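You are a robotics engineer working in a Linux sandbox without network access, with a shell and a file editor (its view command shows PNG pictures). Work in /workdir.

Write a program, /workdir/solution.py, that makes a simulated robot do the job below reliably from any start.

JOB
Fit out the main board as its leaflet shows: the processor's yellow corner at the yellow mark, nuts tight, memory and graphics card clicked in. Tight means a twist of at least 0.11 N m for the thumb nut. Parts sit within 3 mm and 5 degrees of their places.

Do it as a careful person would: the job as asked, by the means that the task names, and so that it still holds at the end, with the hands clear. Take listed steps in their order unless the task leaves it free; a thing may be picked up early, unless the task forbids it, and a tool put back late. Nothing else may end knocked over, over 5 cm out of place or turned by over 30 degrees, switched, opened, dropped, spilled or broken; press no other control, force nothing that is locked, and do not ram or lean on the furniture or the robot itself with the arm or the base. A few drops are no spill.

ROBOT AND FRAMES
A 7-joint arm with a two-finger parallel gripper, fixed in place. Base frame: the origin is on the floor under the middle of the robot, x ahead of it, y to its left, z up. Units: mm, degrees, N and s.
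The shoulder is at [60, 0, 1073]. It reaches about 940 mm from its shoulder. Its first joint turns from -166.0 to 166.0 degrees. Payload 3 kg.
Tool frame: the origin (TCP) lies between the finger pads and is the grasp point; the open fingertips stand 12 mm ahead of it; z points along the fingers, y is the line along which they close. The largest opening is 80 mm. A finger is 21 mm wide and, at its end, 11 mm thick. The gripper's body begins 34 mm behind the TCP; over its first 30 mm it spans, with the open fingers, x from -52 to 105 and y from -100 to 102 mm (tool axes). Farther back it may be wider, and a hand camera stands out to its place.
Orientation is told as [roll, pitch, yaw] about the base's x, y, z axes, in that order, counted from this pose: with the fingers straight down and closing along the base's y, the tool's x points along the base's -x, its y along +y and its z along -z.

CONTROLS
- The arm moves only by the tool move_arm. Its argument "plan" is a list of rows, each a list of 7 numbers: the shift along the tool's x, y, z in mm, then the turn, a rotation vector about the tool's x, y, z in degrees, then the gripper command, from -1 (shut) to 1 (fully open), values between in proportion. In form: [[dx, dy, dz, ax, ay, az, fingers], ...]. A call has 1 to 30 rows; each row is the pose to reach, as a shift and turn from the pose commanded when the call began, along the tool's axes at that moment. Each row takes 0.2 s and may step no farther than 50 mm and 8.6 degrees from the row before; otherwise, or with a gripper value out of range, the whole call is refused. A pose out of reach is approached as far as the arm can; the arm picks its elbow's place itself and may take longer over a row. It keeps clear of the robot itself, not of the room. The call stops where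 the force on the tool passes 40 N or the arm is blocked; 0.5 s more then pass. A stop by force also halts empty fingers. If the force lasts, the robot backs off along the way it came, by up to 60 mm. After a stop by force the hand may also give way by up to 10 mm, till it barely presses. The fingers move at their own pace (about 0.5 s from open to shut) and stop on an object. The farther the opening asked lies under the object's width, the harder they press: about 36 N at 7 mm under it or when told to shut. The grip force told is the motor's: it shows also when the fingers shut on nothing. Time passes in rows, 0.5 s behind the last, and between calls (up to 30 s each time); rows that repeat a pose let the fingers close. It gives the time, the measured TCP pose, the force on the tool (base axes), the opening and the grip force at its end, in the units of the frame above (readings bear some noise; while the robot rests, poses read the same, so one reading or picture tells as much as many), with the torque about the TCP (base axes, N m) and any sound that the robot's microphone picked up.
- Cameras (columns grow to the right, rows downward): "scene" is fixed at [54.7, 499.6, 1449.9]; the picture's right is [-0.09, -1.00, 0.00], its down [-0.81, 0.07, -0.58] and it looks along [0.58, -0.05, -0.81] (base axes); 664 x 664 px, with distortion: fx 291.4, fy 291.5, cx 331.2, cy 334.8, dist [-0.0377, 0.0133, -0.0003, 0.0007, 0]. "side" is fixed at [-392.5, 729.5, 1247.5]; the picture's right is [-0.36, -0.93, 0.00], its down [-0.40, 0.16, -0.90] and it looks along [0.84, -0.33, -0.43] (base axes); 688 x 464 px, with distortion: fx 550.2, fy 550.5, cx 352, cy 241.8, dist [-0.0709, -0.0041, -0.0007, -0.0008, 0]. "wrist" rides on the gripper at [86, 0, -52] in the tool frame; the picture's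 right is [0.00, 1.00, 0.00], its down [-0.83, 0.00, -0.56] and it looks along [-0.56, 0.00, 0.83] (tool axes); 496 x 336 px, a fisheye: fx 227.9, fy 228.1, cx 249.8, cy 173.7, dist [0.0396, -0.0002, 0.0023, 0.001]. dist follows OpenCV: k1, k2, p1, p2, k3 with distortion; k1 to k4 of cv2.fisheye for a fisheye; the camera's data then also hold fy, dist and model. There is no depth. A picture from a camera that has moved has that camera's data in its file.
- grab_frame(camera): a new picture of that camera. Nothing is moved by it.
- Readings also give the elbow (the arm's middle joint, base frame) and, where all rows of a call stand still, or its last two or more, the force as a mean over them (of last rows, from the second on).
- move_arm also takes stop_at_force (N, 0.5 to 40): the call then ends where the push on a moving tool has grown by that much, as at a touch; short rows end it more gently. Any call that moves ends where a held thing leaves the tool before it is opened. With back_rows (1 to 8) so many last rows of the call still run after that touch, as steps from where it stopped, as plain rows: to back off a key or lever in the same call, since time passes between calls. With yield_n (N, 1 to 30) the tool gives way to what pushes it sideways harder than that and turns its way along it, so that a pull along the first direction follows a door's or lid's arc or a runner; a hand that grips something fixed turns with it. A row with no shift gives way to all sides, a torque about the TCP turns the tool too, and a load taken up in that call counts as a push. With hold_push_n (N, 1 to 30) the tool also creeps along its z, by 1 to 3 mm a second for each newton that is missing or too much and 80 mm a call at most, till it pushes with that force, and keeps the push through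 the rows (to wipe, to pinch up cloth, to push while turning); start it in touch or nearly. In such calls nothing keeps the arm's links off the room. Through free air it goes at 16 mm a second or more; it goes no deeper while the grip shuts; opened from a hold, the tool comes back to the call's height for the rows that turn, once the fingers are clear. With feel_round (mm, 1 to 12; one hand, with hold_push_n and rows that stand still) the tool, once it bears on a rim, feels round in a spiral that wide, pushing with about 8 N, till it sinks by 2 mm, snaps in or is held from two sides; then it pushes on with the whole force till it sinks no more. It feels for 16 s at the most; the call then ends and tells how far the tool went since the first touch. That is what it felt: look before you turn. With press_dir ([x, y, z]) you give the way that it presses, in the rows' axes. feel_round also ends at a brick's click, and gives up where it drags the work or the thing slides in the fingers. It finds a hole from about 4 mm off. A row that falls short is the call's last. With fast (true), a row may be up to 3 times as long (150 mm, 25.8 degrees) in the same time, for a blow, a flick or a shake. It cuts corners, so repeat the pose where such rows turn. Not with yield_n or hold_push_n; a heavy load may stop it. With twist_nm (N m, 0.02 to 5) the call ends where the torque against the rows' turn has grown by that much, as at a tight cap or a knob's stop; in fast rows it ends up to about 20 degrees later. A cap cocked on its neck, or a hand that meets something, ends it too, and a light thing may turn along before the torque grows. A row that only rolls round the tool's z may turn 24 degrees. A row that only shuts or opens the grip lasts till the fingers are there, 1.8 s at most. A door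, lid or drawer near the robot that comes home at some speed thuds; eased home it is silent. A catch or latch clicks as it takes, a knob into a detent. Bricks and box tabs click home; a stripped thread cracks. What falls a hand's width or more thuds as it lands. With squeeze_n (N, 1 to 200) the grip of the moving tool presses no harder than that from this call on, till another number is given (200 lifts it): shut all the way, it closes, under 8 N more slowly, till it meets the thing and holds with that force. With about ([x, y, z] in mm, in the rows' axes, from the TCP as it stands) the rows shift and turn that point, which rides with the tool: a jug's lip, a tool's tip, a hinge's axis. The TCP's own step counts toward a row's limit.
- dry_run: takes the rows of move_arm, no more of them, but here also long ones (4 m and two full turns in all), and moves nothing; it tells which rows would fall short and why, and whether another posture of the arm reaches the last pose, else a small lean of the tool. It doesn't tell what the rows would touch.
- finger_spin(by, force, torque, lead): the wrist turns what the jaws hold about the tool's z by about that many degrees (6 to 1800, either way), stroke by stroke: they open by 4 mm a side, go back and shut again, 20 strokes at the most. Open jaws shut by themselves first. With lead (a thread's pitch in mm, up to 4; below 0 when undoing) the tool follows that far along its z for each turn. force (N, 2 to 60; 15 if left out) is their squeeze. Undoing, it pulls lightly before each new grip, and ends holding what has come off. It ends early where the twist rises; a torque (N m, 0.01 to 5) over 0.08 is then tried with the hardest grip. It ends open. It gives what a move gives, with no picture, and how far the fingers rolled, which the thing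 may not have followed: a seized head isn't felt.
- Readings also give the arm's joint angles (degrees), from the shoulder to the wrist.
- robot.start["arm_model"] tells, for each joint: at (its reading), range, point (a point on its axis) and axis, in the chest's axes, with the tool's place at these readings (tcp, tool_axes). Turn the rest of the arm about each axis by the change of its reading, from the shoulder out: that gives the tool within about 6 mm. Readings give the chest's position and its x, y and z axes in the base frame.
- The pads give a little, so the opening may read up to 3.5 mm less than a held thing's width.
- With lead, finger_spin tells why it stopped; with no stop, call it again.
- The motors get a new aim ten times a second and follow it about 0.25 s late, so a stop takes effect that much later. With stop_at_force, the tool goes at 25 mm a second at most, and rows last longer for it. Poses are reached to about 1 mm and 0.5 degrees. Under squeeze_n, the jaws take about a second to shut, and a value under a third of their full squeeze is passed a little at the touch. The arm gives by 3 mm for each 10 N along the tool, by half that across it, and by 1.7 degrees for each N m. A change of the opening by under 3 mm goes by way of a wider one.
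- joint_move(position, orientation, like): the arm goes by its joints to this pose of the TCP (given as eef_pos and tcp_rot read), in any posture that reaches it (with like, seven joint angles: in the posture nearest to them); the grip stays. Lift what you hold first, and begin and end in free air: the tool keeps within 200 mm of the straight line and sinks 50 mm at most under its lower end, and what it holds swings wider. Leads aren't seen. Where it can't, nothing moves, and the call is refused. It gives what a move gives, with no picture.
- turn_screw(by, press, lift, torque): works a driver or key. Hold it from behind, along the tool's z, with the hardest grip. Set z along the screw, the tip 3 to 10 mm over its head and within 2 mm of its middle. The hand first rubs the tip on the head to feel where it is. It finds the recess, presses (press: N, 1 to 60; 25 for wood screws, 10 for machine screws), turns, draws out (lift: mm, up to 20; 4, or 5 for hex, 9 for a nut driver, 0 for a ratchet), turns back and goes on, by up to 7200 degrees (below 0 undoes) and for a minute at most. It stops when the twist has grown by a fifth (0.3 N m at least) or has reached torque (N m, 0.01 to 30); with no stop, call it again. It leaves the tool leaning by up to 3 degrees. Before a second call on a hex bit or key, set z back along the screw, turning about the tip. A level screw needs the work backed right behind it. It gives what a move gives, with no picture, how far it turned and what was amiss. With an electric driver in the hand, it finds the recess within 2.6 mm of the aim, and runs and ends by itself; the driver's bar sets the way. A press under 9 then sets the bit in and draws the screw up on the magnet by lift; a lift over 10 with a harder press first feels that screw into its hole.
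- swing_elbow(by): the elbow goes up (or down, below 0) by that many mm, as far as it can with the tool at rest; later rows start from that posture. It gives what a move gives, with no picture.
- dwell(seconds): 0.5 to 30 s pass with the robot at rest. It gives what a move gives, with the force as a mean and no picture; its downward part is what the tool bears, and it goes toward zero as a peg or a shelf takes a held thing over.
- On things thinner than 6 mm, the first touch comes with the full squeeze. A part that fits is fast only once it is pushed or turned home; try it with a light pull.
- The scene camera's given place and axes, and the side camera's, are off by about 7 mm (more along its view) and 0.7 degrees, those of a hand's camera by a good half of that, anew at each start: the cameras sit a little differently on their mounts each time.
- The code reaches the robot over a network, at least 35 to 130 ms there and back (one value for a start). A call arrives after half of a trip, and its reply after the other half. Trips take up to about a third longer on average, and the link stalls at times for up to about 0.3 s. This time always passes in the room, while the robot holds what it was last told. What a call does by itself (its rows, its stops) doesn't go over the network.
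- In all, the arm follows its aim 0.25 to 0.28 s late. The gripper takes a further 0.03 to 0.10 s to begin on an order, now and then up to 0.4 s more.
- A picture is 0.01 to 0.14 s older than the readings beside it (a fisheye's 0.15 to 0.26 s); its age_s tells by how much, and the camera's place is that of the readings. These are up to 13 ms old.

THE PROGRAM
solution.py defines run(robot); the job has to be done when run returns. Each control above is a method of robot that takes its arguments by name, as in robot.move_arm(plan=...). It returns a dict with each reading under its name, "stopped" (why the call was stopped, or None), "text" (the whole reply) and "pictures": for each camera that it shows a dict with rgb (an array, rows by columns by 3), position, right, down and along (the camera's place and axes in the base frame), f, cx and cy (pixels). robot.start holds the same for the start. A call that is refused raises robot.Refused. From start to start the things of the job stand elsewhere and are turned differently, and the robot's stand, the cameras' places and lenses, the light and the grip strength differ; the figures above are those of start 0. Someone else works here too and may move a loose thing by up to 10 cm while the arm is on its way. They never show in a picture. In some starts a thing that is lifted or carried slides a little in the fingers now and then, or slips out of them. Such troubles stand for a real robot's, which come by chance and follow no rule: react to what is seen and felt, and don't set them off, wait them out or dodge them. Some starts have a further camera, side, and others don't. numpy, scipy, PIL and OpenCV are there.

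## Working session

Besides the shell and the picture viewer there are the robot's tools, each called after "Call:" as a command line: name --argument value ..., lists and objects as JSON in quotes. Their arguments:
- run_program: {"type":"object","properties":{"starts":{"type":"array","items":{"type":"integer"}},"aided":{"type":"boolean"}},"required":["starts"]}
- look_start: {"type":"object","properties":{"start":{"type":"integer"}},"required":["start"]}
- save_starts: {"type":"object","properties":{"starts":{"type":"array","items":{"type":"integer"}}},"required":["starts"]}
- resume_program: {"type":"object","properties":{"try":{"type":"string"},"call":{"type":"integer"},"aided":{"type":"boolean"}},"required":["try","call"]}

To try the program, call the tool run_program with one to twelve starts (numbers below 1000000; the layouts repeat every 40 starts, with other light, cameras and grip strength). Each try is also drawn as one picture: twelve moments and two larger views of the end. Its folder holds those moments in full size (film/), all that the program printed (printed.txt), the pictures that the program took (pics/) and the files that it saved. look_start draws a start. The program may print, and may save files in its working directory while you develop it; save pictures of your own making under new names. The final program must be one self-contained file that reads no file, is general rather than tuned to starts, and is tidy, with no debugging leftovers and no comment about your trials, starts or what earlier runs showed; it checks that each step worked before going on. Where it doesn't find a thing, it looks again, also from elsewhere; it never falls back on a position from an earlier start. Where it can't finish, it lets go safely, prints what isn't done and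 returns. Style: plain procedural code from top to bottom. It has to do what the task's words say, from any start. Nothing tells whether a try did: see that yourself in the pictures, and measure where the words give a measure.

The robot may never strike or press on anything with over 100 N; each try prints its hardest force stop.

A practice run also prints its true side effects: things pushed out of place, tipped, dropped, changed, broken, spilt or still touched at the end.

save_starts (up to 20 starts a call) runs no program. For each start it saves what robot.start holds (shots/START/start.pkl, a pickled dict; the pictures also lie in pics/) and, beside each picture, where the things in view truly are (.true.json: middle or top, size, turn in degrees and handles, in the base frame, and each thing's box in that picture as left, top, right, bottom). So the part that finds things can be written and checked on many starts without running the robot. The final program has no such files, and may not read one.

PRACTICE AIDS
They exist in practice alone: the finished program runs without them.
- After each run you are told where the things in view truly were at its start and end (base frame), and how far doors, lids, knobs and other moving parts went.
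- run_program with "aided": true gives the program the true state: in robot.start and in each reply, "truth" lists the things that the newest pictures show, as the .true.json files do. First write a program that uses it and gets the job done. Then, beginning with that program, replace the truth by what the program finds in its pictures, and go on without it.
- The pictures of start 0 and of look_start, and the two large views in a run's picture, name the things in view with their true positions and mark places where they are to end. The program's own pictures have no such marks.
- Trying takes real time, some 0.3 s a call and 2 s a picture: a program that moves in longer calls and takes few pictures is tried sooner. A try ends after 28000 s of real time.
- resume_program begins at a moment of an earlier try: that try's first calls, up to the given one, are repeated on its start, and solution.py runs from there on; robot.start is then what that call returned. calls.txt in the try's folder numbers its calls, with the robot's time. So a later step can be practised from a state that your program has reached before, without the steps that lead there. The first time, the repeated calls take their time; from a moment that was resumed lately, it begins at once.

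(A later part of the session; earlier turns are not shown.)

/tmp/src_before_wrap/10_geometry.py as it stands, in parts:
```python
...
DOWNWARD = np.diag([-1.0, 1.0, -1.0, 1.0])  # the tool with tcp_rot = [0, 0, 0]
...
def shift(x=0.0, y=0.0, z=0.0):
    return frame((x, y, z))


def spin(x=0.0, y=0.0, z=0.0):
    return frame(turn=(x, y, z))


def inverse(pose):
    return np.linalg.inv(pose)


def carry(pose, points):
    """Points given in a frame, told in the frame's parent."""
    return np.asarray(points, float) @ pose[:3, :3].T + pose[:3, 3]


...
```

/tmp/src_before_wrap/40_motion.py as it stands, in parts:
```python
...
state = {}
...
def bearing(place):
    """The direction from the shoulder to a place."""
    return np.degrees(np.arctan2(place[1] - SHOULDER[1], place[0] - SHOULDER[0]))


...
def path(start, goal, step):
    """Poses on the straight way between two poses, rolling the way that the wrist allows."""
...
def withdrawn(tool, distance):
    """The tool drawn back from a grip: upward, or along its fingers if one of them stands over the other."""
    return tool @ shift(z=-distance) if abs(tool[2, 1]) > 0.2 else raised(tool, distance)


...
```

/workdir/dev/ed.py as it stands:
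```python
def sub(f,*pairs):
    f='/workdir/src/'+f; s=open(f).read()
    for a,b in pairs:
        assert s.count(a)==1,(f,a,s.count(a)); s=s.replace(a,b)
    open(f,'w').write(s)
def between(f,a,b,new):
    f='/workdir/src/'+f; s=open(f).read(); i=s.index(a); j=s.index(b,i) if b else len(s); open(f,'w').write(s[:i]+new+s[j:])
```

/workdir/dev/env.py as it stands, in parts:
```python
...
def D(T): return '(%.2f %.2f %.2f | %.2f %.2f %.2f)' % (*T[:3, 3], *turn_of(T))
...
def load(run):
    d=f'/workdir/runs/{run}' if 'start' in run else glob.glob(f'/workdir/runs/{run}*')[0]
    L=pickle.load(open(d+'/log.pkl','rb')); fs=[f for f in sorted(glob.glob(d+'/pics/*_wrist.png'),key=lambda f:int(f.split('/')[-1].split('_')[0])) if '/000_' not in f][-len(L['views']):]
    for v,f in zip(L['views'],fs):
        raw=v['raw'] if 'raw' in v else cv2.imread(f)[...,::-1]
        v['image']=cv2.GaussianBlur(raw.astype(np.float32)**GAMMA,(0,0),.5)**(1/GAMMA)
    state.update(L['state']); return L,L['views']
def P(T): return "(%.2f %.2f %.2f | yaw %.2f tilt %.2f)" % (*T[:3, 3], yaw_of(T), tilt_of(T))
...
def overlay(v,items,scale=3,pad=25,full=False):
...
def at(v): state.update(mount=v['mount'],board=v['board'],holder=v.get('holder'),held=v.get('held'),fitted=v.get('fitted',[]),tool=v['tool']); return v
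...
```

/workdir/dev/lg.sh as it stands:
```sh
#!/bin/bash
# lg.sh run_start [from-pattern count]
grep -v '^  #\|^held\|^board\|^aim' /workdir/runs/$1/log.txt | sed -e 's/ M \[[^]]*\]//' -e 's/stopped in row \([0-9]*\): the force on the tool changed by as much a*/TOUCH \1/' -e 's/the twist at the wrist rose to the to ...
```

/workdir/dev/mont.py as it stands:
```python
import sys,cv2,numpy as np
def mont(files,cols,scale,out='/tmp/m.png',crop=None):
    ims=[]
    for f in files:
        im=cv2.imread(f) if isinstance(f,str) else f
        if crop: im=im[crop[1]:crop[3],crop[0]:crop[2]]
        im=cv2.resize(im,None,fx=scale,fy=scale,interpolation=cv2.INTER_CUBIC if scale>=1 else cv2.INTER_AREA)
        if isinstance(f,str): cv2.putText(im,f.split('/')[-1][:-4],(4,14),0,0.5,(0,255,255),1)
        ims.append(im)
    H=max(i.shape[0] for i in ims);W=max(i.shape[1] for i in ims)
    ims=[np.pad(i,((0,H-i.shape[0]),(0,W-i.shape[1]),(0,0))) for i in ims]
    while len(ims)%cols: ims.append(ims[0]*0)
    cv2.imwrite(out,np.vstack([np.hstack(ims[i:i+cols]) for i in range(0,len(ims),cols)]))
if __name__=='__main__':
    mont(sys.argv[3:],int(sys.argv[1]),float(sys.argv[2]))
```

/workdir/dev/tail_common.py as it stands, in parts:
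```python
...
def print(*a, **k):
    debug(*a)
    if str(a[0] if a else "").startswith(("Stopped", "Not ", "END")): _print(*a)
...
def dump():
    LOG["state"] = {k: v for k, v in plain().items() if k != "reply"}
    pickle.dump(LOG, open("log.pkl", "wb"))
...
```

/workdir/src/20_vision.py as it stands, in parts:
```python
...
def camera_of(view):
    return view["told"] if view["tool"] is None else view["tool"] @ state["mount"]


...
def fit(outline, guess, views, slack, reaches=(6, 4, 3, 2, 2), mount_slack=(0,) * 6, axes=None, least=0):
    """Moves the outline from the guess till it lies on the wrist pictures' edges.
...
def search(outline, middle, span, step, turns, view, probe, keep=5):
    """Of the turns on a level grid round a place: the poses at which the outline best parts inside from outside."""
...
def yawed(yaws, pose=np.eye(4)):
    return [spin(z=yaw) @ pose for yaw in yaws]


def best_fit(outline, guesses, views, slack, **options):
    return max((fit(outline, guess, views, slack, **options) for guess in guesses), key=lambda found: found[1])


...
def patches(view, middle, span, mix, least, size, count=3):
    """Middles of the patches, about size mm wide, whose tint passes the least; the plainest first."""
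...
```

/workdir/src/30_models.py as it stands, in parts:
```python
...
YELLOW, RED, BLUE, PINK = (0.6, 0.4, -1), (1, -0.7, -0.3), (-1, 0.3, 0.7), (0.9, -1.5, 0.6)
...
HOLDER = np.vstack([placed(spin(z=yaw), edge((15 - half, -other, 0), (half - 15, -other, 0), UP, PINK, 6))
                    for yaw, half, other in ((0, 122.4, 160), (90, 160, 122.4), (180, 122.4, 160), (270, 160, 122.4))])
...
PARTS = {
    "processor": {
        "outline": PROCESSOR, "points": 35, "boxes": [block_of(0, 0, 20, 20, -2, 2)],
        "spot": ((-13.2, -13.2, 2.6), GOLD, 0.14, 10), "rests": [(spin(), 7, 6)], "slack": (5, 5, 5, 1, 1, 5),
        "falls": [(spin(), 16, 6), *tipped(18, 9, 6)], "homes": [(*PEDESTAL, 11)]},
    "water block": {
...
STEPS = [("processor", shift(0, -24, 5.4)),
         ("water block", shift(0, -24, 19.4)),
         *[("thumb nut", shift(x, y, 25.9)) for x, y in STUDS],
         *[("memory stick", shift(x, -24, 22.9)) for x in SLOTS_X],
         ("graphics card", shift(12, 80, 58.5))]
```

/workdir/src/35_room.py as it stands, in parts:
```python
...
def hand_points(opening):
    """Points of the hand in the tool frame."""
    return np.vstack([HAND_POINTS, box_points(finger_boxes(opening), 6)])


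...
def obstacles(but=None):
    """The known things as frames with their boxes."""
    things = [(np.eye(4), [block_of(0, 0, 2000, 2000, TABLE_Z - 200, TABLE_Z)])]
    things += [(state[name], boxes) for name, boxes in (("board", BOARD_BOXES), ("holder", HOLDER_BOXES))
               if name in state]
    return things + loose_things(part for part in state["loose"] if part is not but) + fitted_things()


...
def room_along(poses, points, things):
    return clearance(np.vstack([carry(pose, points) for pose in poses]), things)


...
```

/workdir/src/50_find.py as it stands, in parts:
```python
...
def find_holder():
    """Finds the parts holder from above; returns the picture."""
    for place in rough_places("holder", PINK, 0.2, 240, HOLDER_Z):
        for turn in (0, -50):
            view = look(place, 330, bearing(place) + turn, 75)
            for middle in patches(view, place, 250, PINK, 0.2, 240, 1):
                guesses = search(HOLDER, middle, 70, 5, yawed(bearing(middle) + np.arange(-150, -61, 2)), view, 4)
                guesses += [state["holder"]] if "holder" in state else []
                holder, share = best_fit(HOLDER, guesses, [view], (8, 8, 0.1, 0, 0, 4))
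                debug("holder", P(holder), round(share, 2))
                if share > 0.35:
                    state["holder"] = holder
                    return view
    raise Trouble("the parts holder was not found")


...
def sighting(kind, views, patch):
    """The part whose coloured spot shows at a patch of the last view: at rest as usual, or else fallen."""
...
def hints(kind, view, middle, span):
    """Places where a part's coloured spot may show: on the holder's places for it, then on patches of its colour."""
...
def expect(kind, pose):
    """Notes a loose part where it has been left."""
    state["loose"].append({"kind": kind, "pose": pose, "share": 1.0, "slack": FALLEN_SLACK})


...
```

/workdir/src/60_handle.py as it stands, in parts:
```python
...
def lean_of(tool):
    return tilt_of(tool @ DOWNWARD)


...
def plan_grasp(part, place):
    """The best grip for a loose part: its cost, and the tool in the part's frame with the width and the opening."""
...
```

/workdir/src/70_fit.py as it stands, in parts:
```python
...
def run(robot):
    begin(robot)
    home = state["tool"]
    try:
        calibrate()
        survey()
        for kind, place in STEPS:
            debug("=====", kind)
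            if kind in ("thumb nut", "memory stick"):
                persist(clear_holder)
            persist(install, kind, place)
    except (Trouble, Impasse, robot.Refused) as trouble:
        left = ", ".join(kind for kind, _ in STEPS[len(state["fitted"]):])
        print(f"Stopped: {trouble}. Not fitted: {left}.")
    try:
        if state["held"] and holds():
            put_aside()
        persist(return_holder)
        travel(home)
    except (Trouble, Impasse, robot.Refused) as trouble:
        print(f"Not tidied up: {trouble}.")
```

View /tmp/m.png

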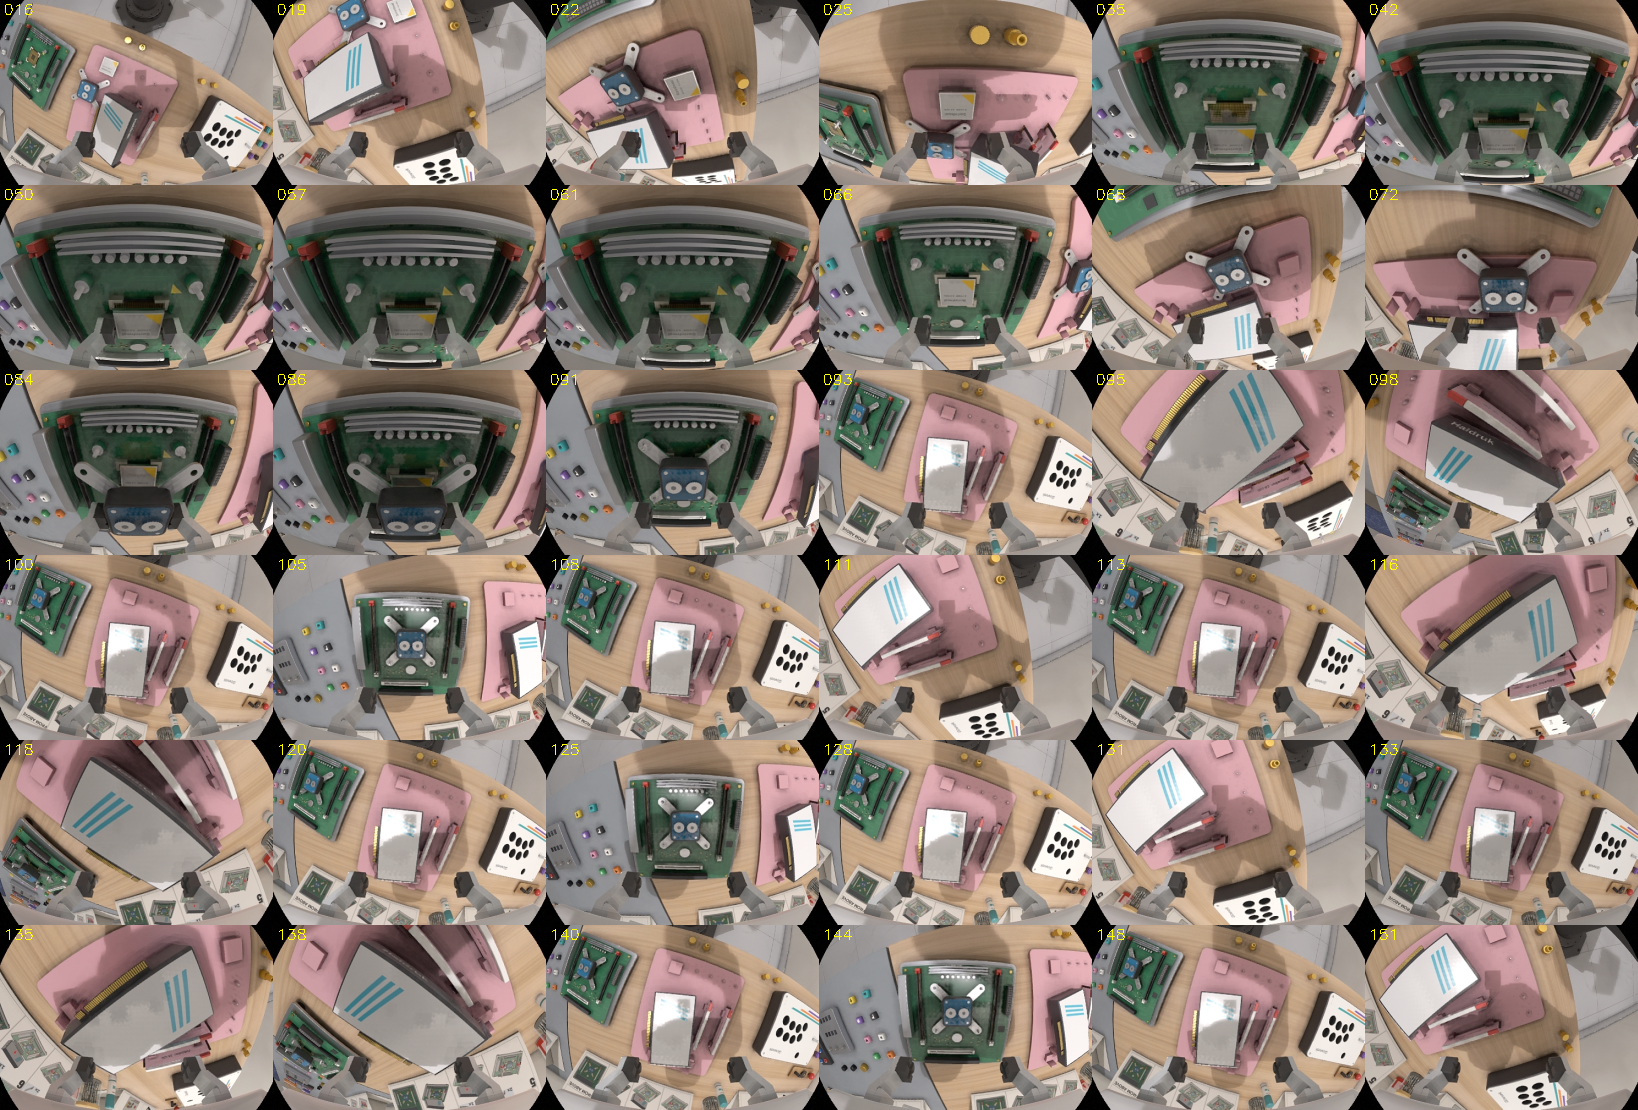

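```bash
cd /workdir; dev/lg.sh 031_start81 | grep -n "card\|scoop\|stow\|touch\|TROUBLE" | cut -c1-170 | head -40; cat > /tmp/a.py <<'E'
exec(open('/workdir/dev/env.py').read())
L,V=load('031_start81')
for v in V[:14]: print(v['n'],v['tag'])
E
python3 /tmp/a.py; sed -n 1,25p runs/031_start81/log.txt | cut -c1-150
```

```text
12:   graphics card (363.81 563.96 787.31 | yaw 45.98 tilt 57.35) 0.73 
35:see graphics card (372.60 555.14 792.00 | yaw 45.64 tilt 68.13) [np.float64(0.15), 0.56] fallen
36:grasp graphics card 127 (60.00 -2.38 33.41 | 0.00 173.03 49.61) w 53 65 tool (387.02 620.20 808.76 | yaw 49.16 tilt 36.17)
37:see graphics card (373.04 554.96 791.18 | yaw 45.87 tilt 68.88) [0.53, 0.42] fallen
38:scoop t 346.8 F [-1.14, 1.28, 4.33] w 51.7 17.2 |  
39:scoop t 348.4 F [-1.66, 2.08, 2.27] w 50.2 16.2 |  
40:scoop t 349.9 F [-2.82, 0.62, 1.96] w 48.4 15.9 |  
41:scoop t 351.5 F [-3.06, 0.24, 2.28] w 46.9 15.7 |  
42:scoop t 353.0 F [-2.04, 1.11, 0.49] w 46.0 15.7 |  
43:scoop t 354.6 F [-0.67, 0.58, 0.34] w 44.8 17.7 |  
44:scoop t 356.6 F [0.03, -0.7, -0.67] w 43.0 17.3 |  
45:scoop t 358.1 F [0.41, -0.1, -0.81] w 42.2 18.2 |  
46:scoop t 359.7 F [0.34, -0.76, -0.8] w 40.9 17.2 |  
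47:scoop t 361.8 F [0.38, -0.42, -1.87] w 40.0 17.9 |  
48:scoop t 363.8 F [0.21, 0.4, -0.82] w 39.2 18.6 |  
49:scoop t 365.4 F [0.5, -0.08, -2.08] w 38.6 16.1 |  
50:scoop t 366.9 F [-0.31, -0.91, -2.18] w 37.7 17.7 |  
52:   STOP stow_card/travel/follow/<genexpr>/send stopped in row 8: the held thing left the tool; the commanded pose is now the measured one None t 371.9 [0.6, -1.2, 0.0]
53:TROUBLE the arm was stopped on its way
62:   graphics card (375.48 582.56 792.49 | yaw 41.01 tilt 60.38) 0.76 
68:see graphics card (374.56 582.17 795.00 | yaw 42.26 tilt 60.41) [0.6, 0.58] fallen
69:grasp graphics card 94 (42.00 -1.24 41.22 | 0.00 178.25 25.05) w 43 55 tool (374.82 635.85 819.14 | yaw 45.12 tilt 44.46)
70:see graphics card (374.63 582.11 794.92 | yaw 42.25 tilt 60.47) [0.58, 0.56] fallen
71:scoop t 506.9 F [-0.18, -0.19, 0.06] w 42.2 16.4 |  
72:scoop t 508.5 F [0.03, 0.61, 0.22] w 40.8 17.2 |  
73:scoop t 510.5 F [-0.13, 0.33, -0.5] w 40.3 17.5 |  
74:scoop t 512.1 F [-0.09, -0.76, -1.81] w 39.4 16.4 |  
75:scoop t 513.6 F [-0.11, 0.45, -1.84] w 38.6 15.7 |  
76:scoop t 515.7 F [0.22, -0.31, -2.52] w 37.5 17.4 |  
78:stow (2.97 0.71 -2.99 | 0.01 -3.38 -0.36) 0.86
79:touch down (-0.18 0.41 -1.22 | 0.10 -0.08 0.05) t 536.2 F [0.0, -1.4, -2.3] w 36.9 28.3 | TOUCH 5 
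85:   graphics card (439.42 619.68 805.42 | yaw -46.87 tilt 0.55) 0.86 
94:touch down (0.60 -0.02 0.09 | -0.00 0.15 -0.00) t 586.0 F [-0.1, -0.2, 0.7] w 14.5 31.0 | TOUCH 9 
117:TROUBLE the hand met something on its way to the thumb nut
122:   graphics card (439.42 619.88 805.22 | yaw -46.77 tilt 0.49) 0.84 
148:touch down (0.03 -0.08 0.27 | 0.10 0.11 0.40) t 1179.3 F [-0.4, 0.2, -0.7] w 14.2 30.6 | TOUCH 9 
154:touch down (-0.91 -0.11 0.81 | -0.40 0.10 0.00) t 1218.7 F [-0.2, -0.6, 1.8] w 14.2 31.2 | TOUCH 10 
175:TROUBLE the hand met something on its way to the thumb nut
179:   graphics card (439.31 619.83 805.17 | yaw -46.63 tilt 0.54) 0.86 
188:   STOP touch_down/travel/follow/<genexpr>/send stopped in row 7: the held thing left the tool; the commanded pose is now the measured one None t 1552.0 [0.5, -0.3, 0
0 run/calibrate/find_board/look
1 trial/run/calibrate/look
2 trial/run/calibrate/look
3 trial/run/calibrate/look
4 trial/run/calibrate/look
5 run/survey/find_holder/look
6 run/survey/find_holder/look
7 trial/run/survey/look
8 trial/run/survey/look
9 trial/run/survey/look
10 trial/run/survey/look
11 trial/run/survey/look
12 trial/run/survey/look
13 trial/run/survey/look
  #0 t=3
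  #1 t=8
  #2 t=11
  #3 t=15
  #4 t=19
calibrated (525.27 298.52 767.37 | yaw -58.20 tilt 0.00) [ 90.06  -0.4  -57.65]
  #5 t=24
holder (328.88 517.36 749.00 | yaw -46.07 tilt 0.00) 0.31
  #6 t=28
holder (327.75 516.95 748.99 | yaw -46.23 tilt 0.00) 0.35
  #7 t=55
  #8 t=70
  #9 t=85
  #10 t=114
  #11 t=124
  #12 t=147
  #13 t=174
  #14 t=190
  #15 t=199
  #16 t=208
  #17 t=212
survey 
   memory stick (282.13 607.02 769.45 | yaw -46.53 tilt 0.01) 0.93 
   thumb nut (212.10 399.90 753.00 | yaw -180.00 tilt 179.97) 0.86 
   thumb nut (55.72 563.29 752.99 | yaw 0.00 tilt 0.01) 0.86 
```

```bash
cd /workdir; grep -h "^holder" runs/0{28,29,30,31}_*/log.txt | awk '{print $NF}' | sort -n | uniq -c | head -30 | tr '\n' ';'; echo; for f in runs/0{28,29,30,31}_*/log.txt; do grep -H -m3 "^holder" $f | awk '$NF<0.44'; done; cat > /tmp/a.py <<'E'
exec(open('/workdir/dev/env.py').read())
L,V=load('031_start81')
true=shift(352,540.5,749)@spin(z=-46.3)
ims=[]
for n in (5,6):
    v=at(V[n]); cam=camera_of(v); place=carry(cam,(0,0,330)); 
    print('place',place)
    for middle in patches(v, place, 250, PINK, 0.2, 240, 1):
        print('middle',middle, carry(inverse(true),middle))
        gs=search(HOLDER, middle, 70, 5, yawed(bearing(middle) + np.arange(-150, -61, 2)), v, 4)
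        for g in gs+[true]:
            p,s=fit(HOLDER,g,[v],(8,8,.1,0,0,4)); print(D(inverse(true)@g),D(inverse(true)@p),round(s,2))
    ims.append(overlay(v,[(HOLDER,true)],scale=1.6,full=True))
cv2.imwrite('/tmp/m.png',np.hstack(ims))
E
python3 /tmp/a.py
```

```text
      1 0.22;      1 0.3;      1 0.31;      1 0.35;      1 0.43;      3 0.44;      3 0.45;      2 0.46;      3 0.47;     12 0.48;      9 0.49;     10 0.5;      6 0.51;     14 0.52;     11 0.53;      3 0.54;      9 0.55;     17 0.56;     30 0.57;     18 0.58;      7 0.59;      9 0.6;      6 0.61;      5 0.62;      2 0.63;     10 0.64;      5 0.65;      8 0.66;      3 0.67;      9 0.68;
runs/030_start41/log.txt:holder (330.22 517.28 749.00 | yaw -46.70 tilt 0.00) 0.22
runs/030_start41/log.txt:holder (329.63 518.59 748.99 | yaw -46.17 tilt 0.00) 0.3
runs/030_start52/log.txt:holder (483.13 583.38 749.00 | yaw -44.84 tilt 0.00) 0.43
runs/031_start81/log.txt:holder (328.88 517.36 749.00 | yaw -46.07 tilt 0.00) 0.31
runs/031_start81/log.txt:holder (327.75 516.95 748.99 | yaw -46.23 tilt 0.00) 0.35
place [270.02 508.72 749.29]
middle [260.02 498.72 749.29] [-33.35 -95.36   0.29]
(0.56 -30.94 0.29 | 0.00 0.00 0.45) (0.78 -32.87 0.28 | 0.00 0.00 0.31) 0.29
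(1.52 -73.35 0.29 | 0.00 0.00 0.45) (0.94 -73.35 0.28 | 0.00 0.00 0.40) 0.22
(1.04 -52.15 0.29 | 0.00 0.00 0.45) (0.88 -52.15 0.28 | 0.00 0.00 0.37) 0.26
(1.84 -87.49 0.29 | 0.00 0.00 0.45) (1.09 -87.50 0.28 | 0.00 0.00 0.49) 0.2
(-2.26 -62.83 0.29 | 0.00 0.00 -1.55) (0.90 -62.81 0.28 | 0.00 0.00 0.36) 0.24
(0.00 0.00 0.00 | 0.00 0.00 -0.00) (0.29 0.46 -0.01 | 0.00 0.00 -0.14) 0.58
place [269.64 509.72 748.58]
middle [259.64 499.72 748.58] [-34.32 -94.95  -0.42]
(-0.42 -30.52 -0.42 | 0.00 0.00 -1.48) (0.29 -33.72 -0.43 | 0.00 0.00 -0.04) 0.37
(0.38 -65.87 -0.42 | 0.00 0.00 0.52) (0.36 -66.59 -0.42 | 0.00 0.00 -0.24) 0.32
(0.06 -51.73 -0.42 | 0.00 0.00 0.52) (0.30 -51.73 -0.43 | 0.00 0.00 -0.06) 0.33
(0.70 -80.00 -0.42 | 0.00 0.00 0.52) (0.32 -80.00 -0.42 | 0.00 0.00 -0.32) 0.3
(1.02 -94.14 -0.42 | 0.00 0.00 0.52) (0.21 -94.14 -0.42 | 0.00 0.00 -0.35) 0.27
(0.00 0.00 0.00 | 0.00 0.00 -0.00) (0.42 -0.01 -0.01 | 0.00 0.00 -0.12) 0.64
```

View /tmp/m.png

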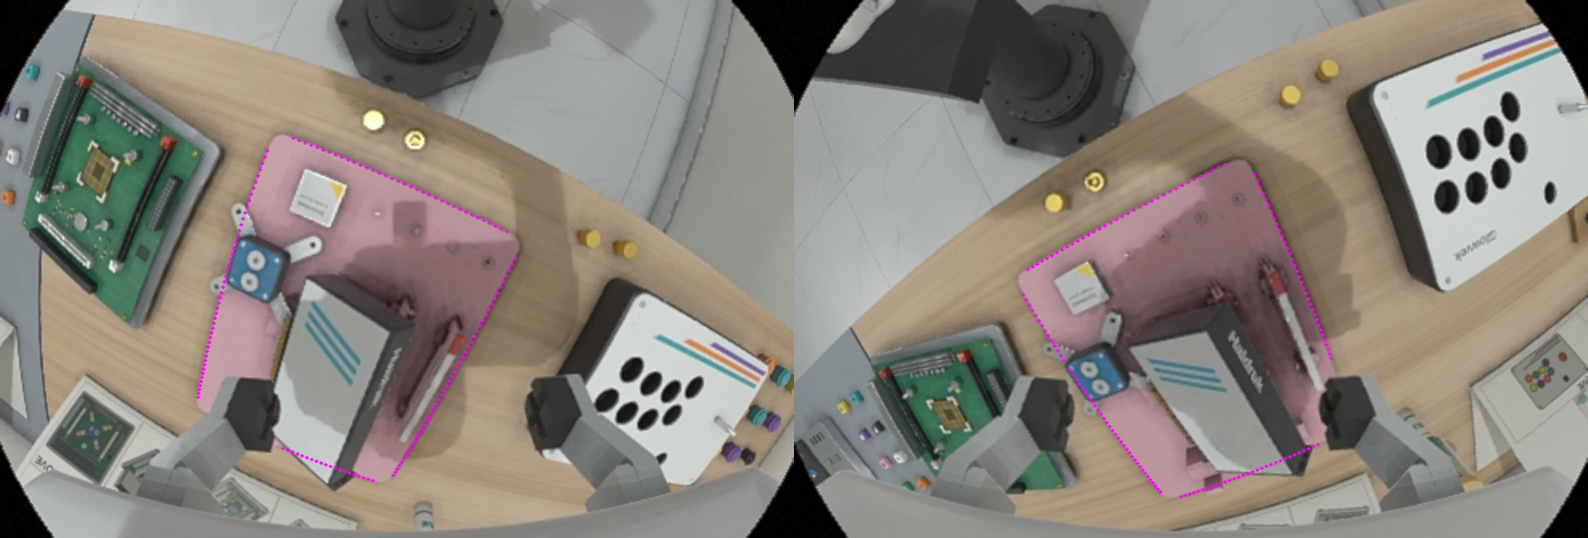

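```bash
cd /workdir; cat > /tmp/e.py <<'E'
import sys; sys.path.insert(0,'/workdir/dev')
from ed import sub
sub('50_find.py',
('''search(HOLDER, middle, 70, 5, yawed''','''search(HOLDER, middle, 126, 6, yawed'''),
('''                if share > 0.35:
                    state["holder"]''','''                if share > 0.41:
                    state["holder"]'''))
E
python3 /tmp/e.py; cat > /tmp/a.py <<'E'
exec(open('/workdir/dev/env.py').read())
import json
L,V=load('031_start81')
true=shift(352,540.5,749)@spin(z=-46.3)
for n in (5,6):
    v=at(V[n]); cam=camera_of(v); place=carry(cam,(0,0,330)); t=time.time()
    for middle in patches(v, place, 250, PINK, 0.2, 240, 1):
        gs=search(HOLDER, middle, 126, 6, yawed(bearing(middle) + np.arange(-150, -61, 2)), v, 4)
        p,s=best_fit(HOLDER,gs,[v],(8,8,.1,0,0,4)); print(D(inverse(true)@p),round(s,2),time.time()-t)
H=p; state['holder']=H; state['loose']=[]; state['empty']=[]; state['met']=[]; state['fitted']=[]
v=V[7]; h=list(hints('graphics card',v,H[:3,3],270)); c=max((sighting('graphics card',[V[6],V[7]],p) for p in h),key=lambda s:s['share'])
print('card',P(c['pose']),c['share'],D(inverse(H)@c['pose']))
hb=list(hints('water block',V[6],H[:3,3],270)); b=max((sighting('water block',[V[6]],p) for p in hb),key=lambda s:s['share'])
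print('block',P(b['pose']),b['share'],D(inverse(H)@b['pose']))
def show(c,others):
    state['loose']=[c]+others
    for home in PARTS['memory stick']['homes']: expect('memory stick',H@shift(*home))
    cost,(holding,w,o)=plan_grasp(c,STEPS[-1][1]); print(round(cost),D(holding),'slant',round(lean_of(holding)),w,o,'tool',P(c['pose']@holding@DOWNWARD),'room',room_along([withdrawn(c['pose']@holding,d) for d in (0,12,30)],hand_points(o),obstacles(but=c)))
show(c,[b])
pickle.dump((H,c,b),open('/tmp/l1.pkl','wb'))
# the end state of 201
def pic(n):
    j=json.load(open(f'/workdir/runs/032_start201/pics/{n}_wrist.json')); return j
print(pic('095'))
E
python3 /tmp/a.py
```

```text
(-0.15 0.45 0.28 | 0.00 0.00 -0.25) 0.54 2.1230697631835938
(0.38 -0.05 -0.43 | 0.00 0.00 -0.15) 0.67 2.075916051864624
card (363.44 563.93 788.21 | yaw 46.09 tilt 57.46) 0.7938896277551974 (-9.47 24.49 39.64 | -43.81 -46.25 84.11)
block (382.73 447.40 762.71 | yaw 43.37 tilt 3.71) 0.768300952705965 (88.27 -41.83 14.14 | 2.91 2.92 89.79)
96 (-0.00 -2.38 33.41 | 0.00 173.03 49.61) slant 32 53.002641203037484 65.00264120303748 tool (343.95 582.44 808.20 | yaw 46.27 tilt 25.46) room 7.370790297652802
{'position': [382.6, 475.7, 900.0], 'right': [-0.9804, -0.1968, -0.0023], 'down': [-0.1527, 0.7533, 0.6398], 'along': [-0.1242, 0.6276, -0.7686], 'f': 227.9, 'cx': 249.8, 'cy': 173.7, 'fy': 228.1, 'dist': [0.0396, -0.0002, 0.0023, 0.001], 'model': 'fisheye', 'age_s': 0.178}
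```

```bash
cd /workdir; cat > /tmp/e.py <<'E'
import sys; sys.path.insert(0,'/workdir/dev')
from ed import sub
sub('70_fit.py',
('''            if kind in ("thumb nut", "memory stick"):''','''            if kind not in ("processor", "graphics card"):'''))
E
python3 /tmp/e.py; for f in runs/0{28,29,30}_*/log.txt runs/031_start{81,118,158}/log.txt; do case $f in *030_start4/*|*030_start41/*|*030_start78/*|*029_start37/*) continue;; esac; grep -H "TROUBLE" $f; done | sed 's/.*TROUBLE//' | sort | uniq -c | sort -rn; dev/lg.sh 031_start81 | sed -n '88,215p' | grep -v "^spin\|^fitted\|^shut\|^   memory\|^   graph\|^ t " | cut -c1-160
```

```text
     17  the arm was stopped on its way
     15  the hand met something on its way to the thumb nut
      6  the thumb nut is no longer where it was seen
      2  the processor does not go in
      2  the graphics card did not tip up
      1  the water block has been moved
      1  the hand met something on its way to the water block
      1  the graphics card is no longer where it was seen
      1  the fingers missed the thumb nut
   thumb nut (236.96 373.41 752.99 | yaw 0.00 tilt 0.01) 0.76
see thumb nut (211.35 400.73 753.03 | yaw 180.00 tilt 179.99) [0.39, 0.71] 
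grasp thumb nut 122 (0.00 3.76 -3.34 | 15.69 -15.69 89.00) w 15 27 tool (211.35 396.97 756.37 | yaw 90.00 tilt 19.99)
see thumb nut (211.46 401.05 753.17 | yaw 180.00 tilt 179.89) [0.81, 0.79] 
turn nut -160 50 (359.44 423.37 760.85 | yaw -170.11 tilt 110.00) tool (359.30 424.94 765.10 | yaw 100.00 tilt 49.95)
touch down (0.60 -0.02 0.09 | -0.00 0.15 -0.00) t 586.0 F [-0.1, -0.2, 0.7] w 14.5 31.0 | TOUCH 9 
see thumb nut (237.79 373.37 752.98 | yaw 0.00 tilt 0.03) [0.85, 0.83] 
grasp thumb nut 0 (0.00 0.00 7.00 | 127.28 -127.28 -0.00) w 15 27 tool (237.80 373.37 759.98 | yaw 90.00 tilt 0.03)
see thumb nut (237.40 373.51 752.85 | yaw 0.01 tilt 0.07) [0.86, 0.84] 
slid? 0.7 0.79
down (0.32 -0.47 4.29 | -0.24 0.10 0.07) t 616.9 F [-0.1, 0.9, -0.5] w 14.7 31.3 | TOUCH 9 
===== thumb nut
see thumb nut (91.34 537.34 752.98 | yaw -0.00 tilt 0.01) [0.87, 0.85] 
grasp thumb nut 12 (0.00 0.00 12.00 | 155.88 -90.00 0.00) w 15 27 tool (91.34 537.34 764.98 | yaw 120.00 tilt 0.01)
see thumb nut (55.15 562.19 753.00 | yaw 0.00 tilt 0.03) [0.43, 0.89] 
grasp thumb nut 17 (0.00 0.00 12.00 | 173.87 -46.59 0.00) w 15 27 tool (55.15 562.19 765.00 | yaw 150.00 tilt 0.03)
see thumb nut (55.20 562.15 752.91 | yaw 0.01 tilt 0.06) [0.9, 0.88] 
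TROUBLE the hand met something on its way to the thumb nut
holder (352.50 540.55 748.98 | yaw -46.67 tilt 0.00) 0.56
survey 
   thumb nut (56.19 562.63 752.96 | yaw 0.00 tilt 0.01) 0.96 
   thumb nut (357.33 425.36 756.99 | yaw 4.62 tilt 89.98) 0.75 
   thumb nut (146.27 591.33 748.01 | yaw -40.33 tilt 89.99) 0.74 
see thumb nut (55.11 562.30 752.97 | yaw 0.00 tilt 0.01) [0.91, 0.88] 
grasp thumb nut 12 (0.00 0.00 12.00 | 155.88 -90.00 0.00) w 15 27 tool (55.11 562.30 764.97 | yaw 120.00 tilt 0.01)
see thumb nut (55.13 562.29 752.94 | yaw 0.00 tilt 0.03) [0.93, 0.91] 
down (0.21 -0.10 4.24 | 0.30 0.06 -0.29) t 924.8 F [0.1, -0.1, 0.3] w 14.6 31.4 | TOUCH 9 
===== thumb nut
see thumb nut (357.31 426.04 756.97 | yaw 8.34 tilt 89.95) [0.94, 0.93] 
grasp thumb nut 119 (0.00 10.00 7.00 | 69.28 -69.28 69.28) w 15 27 tool (358.32 419.12 766.97 | yaw 98.34 tilt 0.05)
see thumb nut (357.19 426.24 756.90 | yaw 7.61 tilt 89.89) [0.93, 0.91] 
turn nut -90 0 (308.24 478.18 756.88 | yaw 160.21 tilt 90.00) tool (314.75 475.83 766.97 | yaw 160.00 tilt 0.11)
touch down (0.03 -0.08 0.27 | 0.10 0.11 0.40) t 1179.3 F [-0.4, 0.2, -0.7] w 14.2 30.6 | TOUCH 9 
see thumb nut (308.26 478.57 756.87 | yaw 68.66 tilt 90.00) [0.84, 0.88] 
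grasp thumb nut 91 (0.00 10.41 11.09 | 102.80 102.80 -39.46) w 15 27 tool (318.59 474.53 767.28 | yaw -21.33 tilt 48.00)
see thumb nut (308.48 478.47 756.82 | yaw -110.36 tilt 90.03) [0.87, 0.85] 
turn nut 42 -39 (305.68 414.87 771.23 | yaw -170.00 tilt 3.04) tool (307.10 405.48 782.76 | yaw 100.00 tilt 39.00)
touch down (-0.91 -0.11 0.81 | -0.40 0.10 0.00) t 1218.7 F [-0.2, -0.6, 1.8] w 14.2 31.2 | TOUCH 10 
see thumb nut (305.19 415.44 770.98 | yaw 0.00 tilt 0.03) [0.84, 0.87] 
grasp thumb nut 0 (0.00 0.00 7.00 | 109.58 -142.80 -0.00) w 15 27 tool (305.19 415.44 777.98 | yaw 75.00 tilt 0.03)
see thumb nut (305.16 415.55 771.01 | yaw 0.02 tilt 0.09) [0.89, 0.87] 
slid? 0.74 0.77
down (-0.60 -0.07 4.69 | -0.07 -0.11 0.21) t 1259.5 F [-0.4, 0.0, 0.4] w 14.7 30.9 | TOUCH 9 
===== thumb nut
see thumb nut (145.49 590.57 748.03 | yaw 140.45 tilt 90.01) [0.75, 0.74] 
grasp thumb nut 170 (0.00 10.00 7.00 | 69.28 -69.28 69.28) w 15 27 tool (141.04 585.17 758.03 | yaw 50.50 tilt 0.01)
see thumb nut (145.47 591.32 747.84 | yaw 138.84 tilt 90.00) [0.75, 0.73] 
TROUBLE the hand met something on its way to the thumb nut
holder (352.56 540.52 748.98 | yaw -46.66 tilt 0.00) 0.55
survey 
   thumb nut (146.37 590.77 747.99 | yaw 139.91 tilt 90.01) 0.76 
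see thumb nut (145.23 590.56 748.02 | yaw 139.62 tilt 90.02) [0.71, 0.69] 
grasp thumb nut 198 (-3.47 10.25 0.00 | 89.44 -11.77 -11.77) w 26 38 tool (142.59 592.80 758.27 | yaw 139.63 tilt 15.00)
see thumb nut (145.47 590.72 748.13 | yaw 139.63 tilt 90.06) [0.74, 0.72] 
turn nut 90 0 (359.78 423.58 756.89 | yaw -69.75 tilt 90.02) tool (365.60 425.78 766.26 | yaw 20.00 tilt 0.00)
   STOP touch_down/travel/follow/<genexpr>/send stopped in row 7: the held thing left the tool; the commanded pose is now the measured one None t 1552.0 [0.5, -
TROUBLE the arm was stopped on its way
holder (352.70 540.61 748.98 | yaw -46.67 tilt 0.00) 0.56
survey 
   thumb nut (138.65 562.41 752.32 | yaw 38.50 tilt 29.93) 0.72 
see thumb nut (133.05 557.67 748.28 | yaw -20.99 tilt 90.03) [0.32, 0.84] 
grasp thumb nut 172 (0.00 10.00 7.00 | 69.28 -69.28 69.28) w 15 27 tool (135.56 564.21 758.27 | yaw -110.96 tilt 0.03)
see thumb nut (133.43 557.54 748.36 | yaw -22.87 tilt 90.04) [0.75, 0.73] 
TROUBLE the hand met something on its way to the thumb nut
holder (352.38 540.73 748.98 | yaw -46.71 tilt 0.00) 0.56
survey 
   thumb nut (133.75 557.78 747.99 | yaw -18.54 tilt 90.00) 0.74 
see thumb nut (133.66 557.31 747.94 | yaw 158.35 tilt 89.99) [0.85, 0.83] 
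grasp thumb nut 223 (0.00 10.00 7.00 | 69.28 -69.28 69.28) w 15 21 tool (136.25 563.82 757.94 | yaw -111.74 tilt 0.01)
see thumb nut (133.59 557.39 747.83 | yaw 157.74 tilt 89.93) [0.86, 0.84] 
TROUBLE the hand met something on its way to the thumb nut
holder (352.60 541.07 748.97 | yaw -46.70 tilt 0.00) 0.56
survey 
```

```bash
cd /workdir; ls; wc -l src/*; cat build.sh
```

```text
__pycache__
build.sh
dev
pics
runs
shots
solution.py
src
start0
tab.py
   60 src/10_geometry.py
  313 src/20_vision.py
  182 src/30_models.py
   79 src/35_room.py
  199 src/40_motion.py
  251 src/50_find.py
  386 src/60_handle.py
   90 src/65_drag.py
   87 src/67_card.py
  260 src/70_fit.py
 1907 total
#!/bin/bash
# build.sh [tail files...]
cd /workdir; cat src/*.py "$@" > solution.py; python3 -m py_compile solution.py
```

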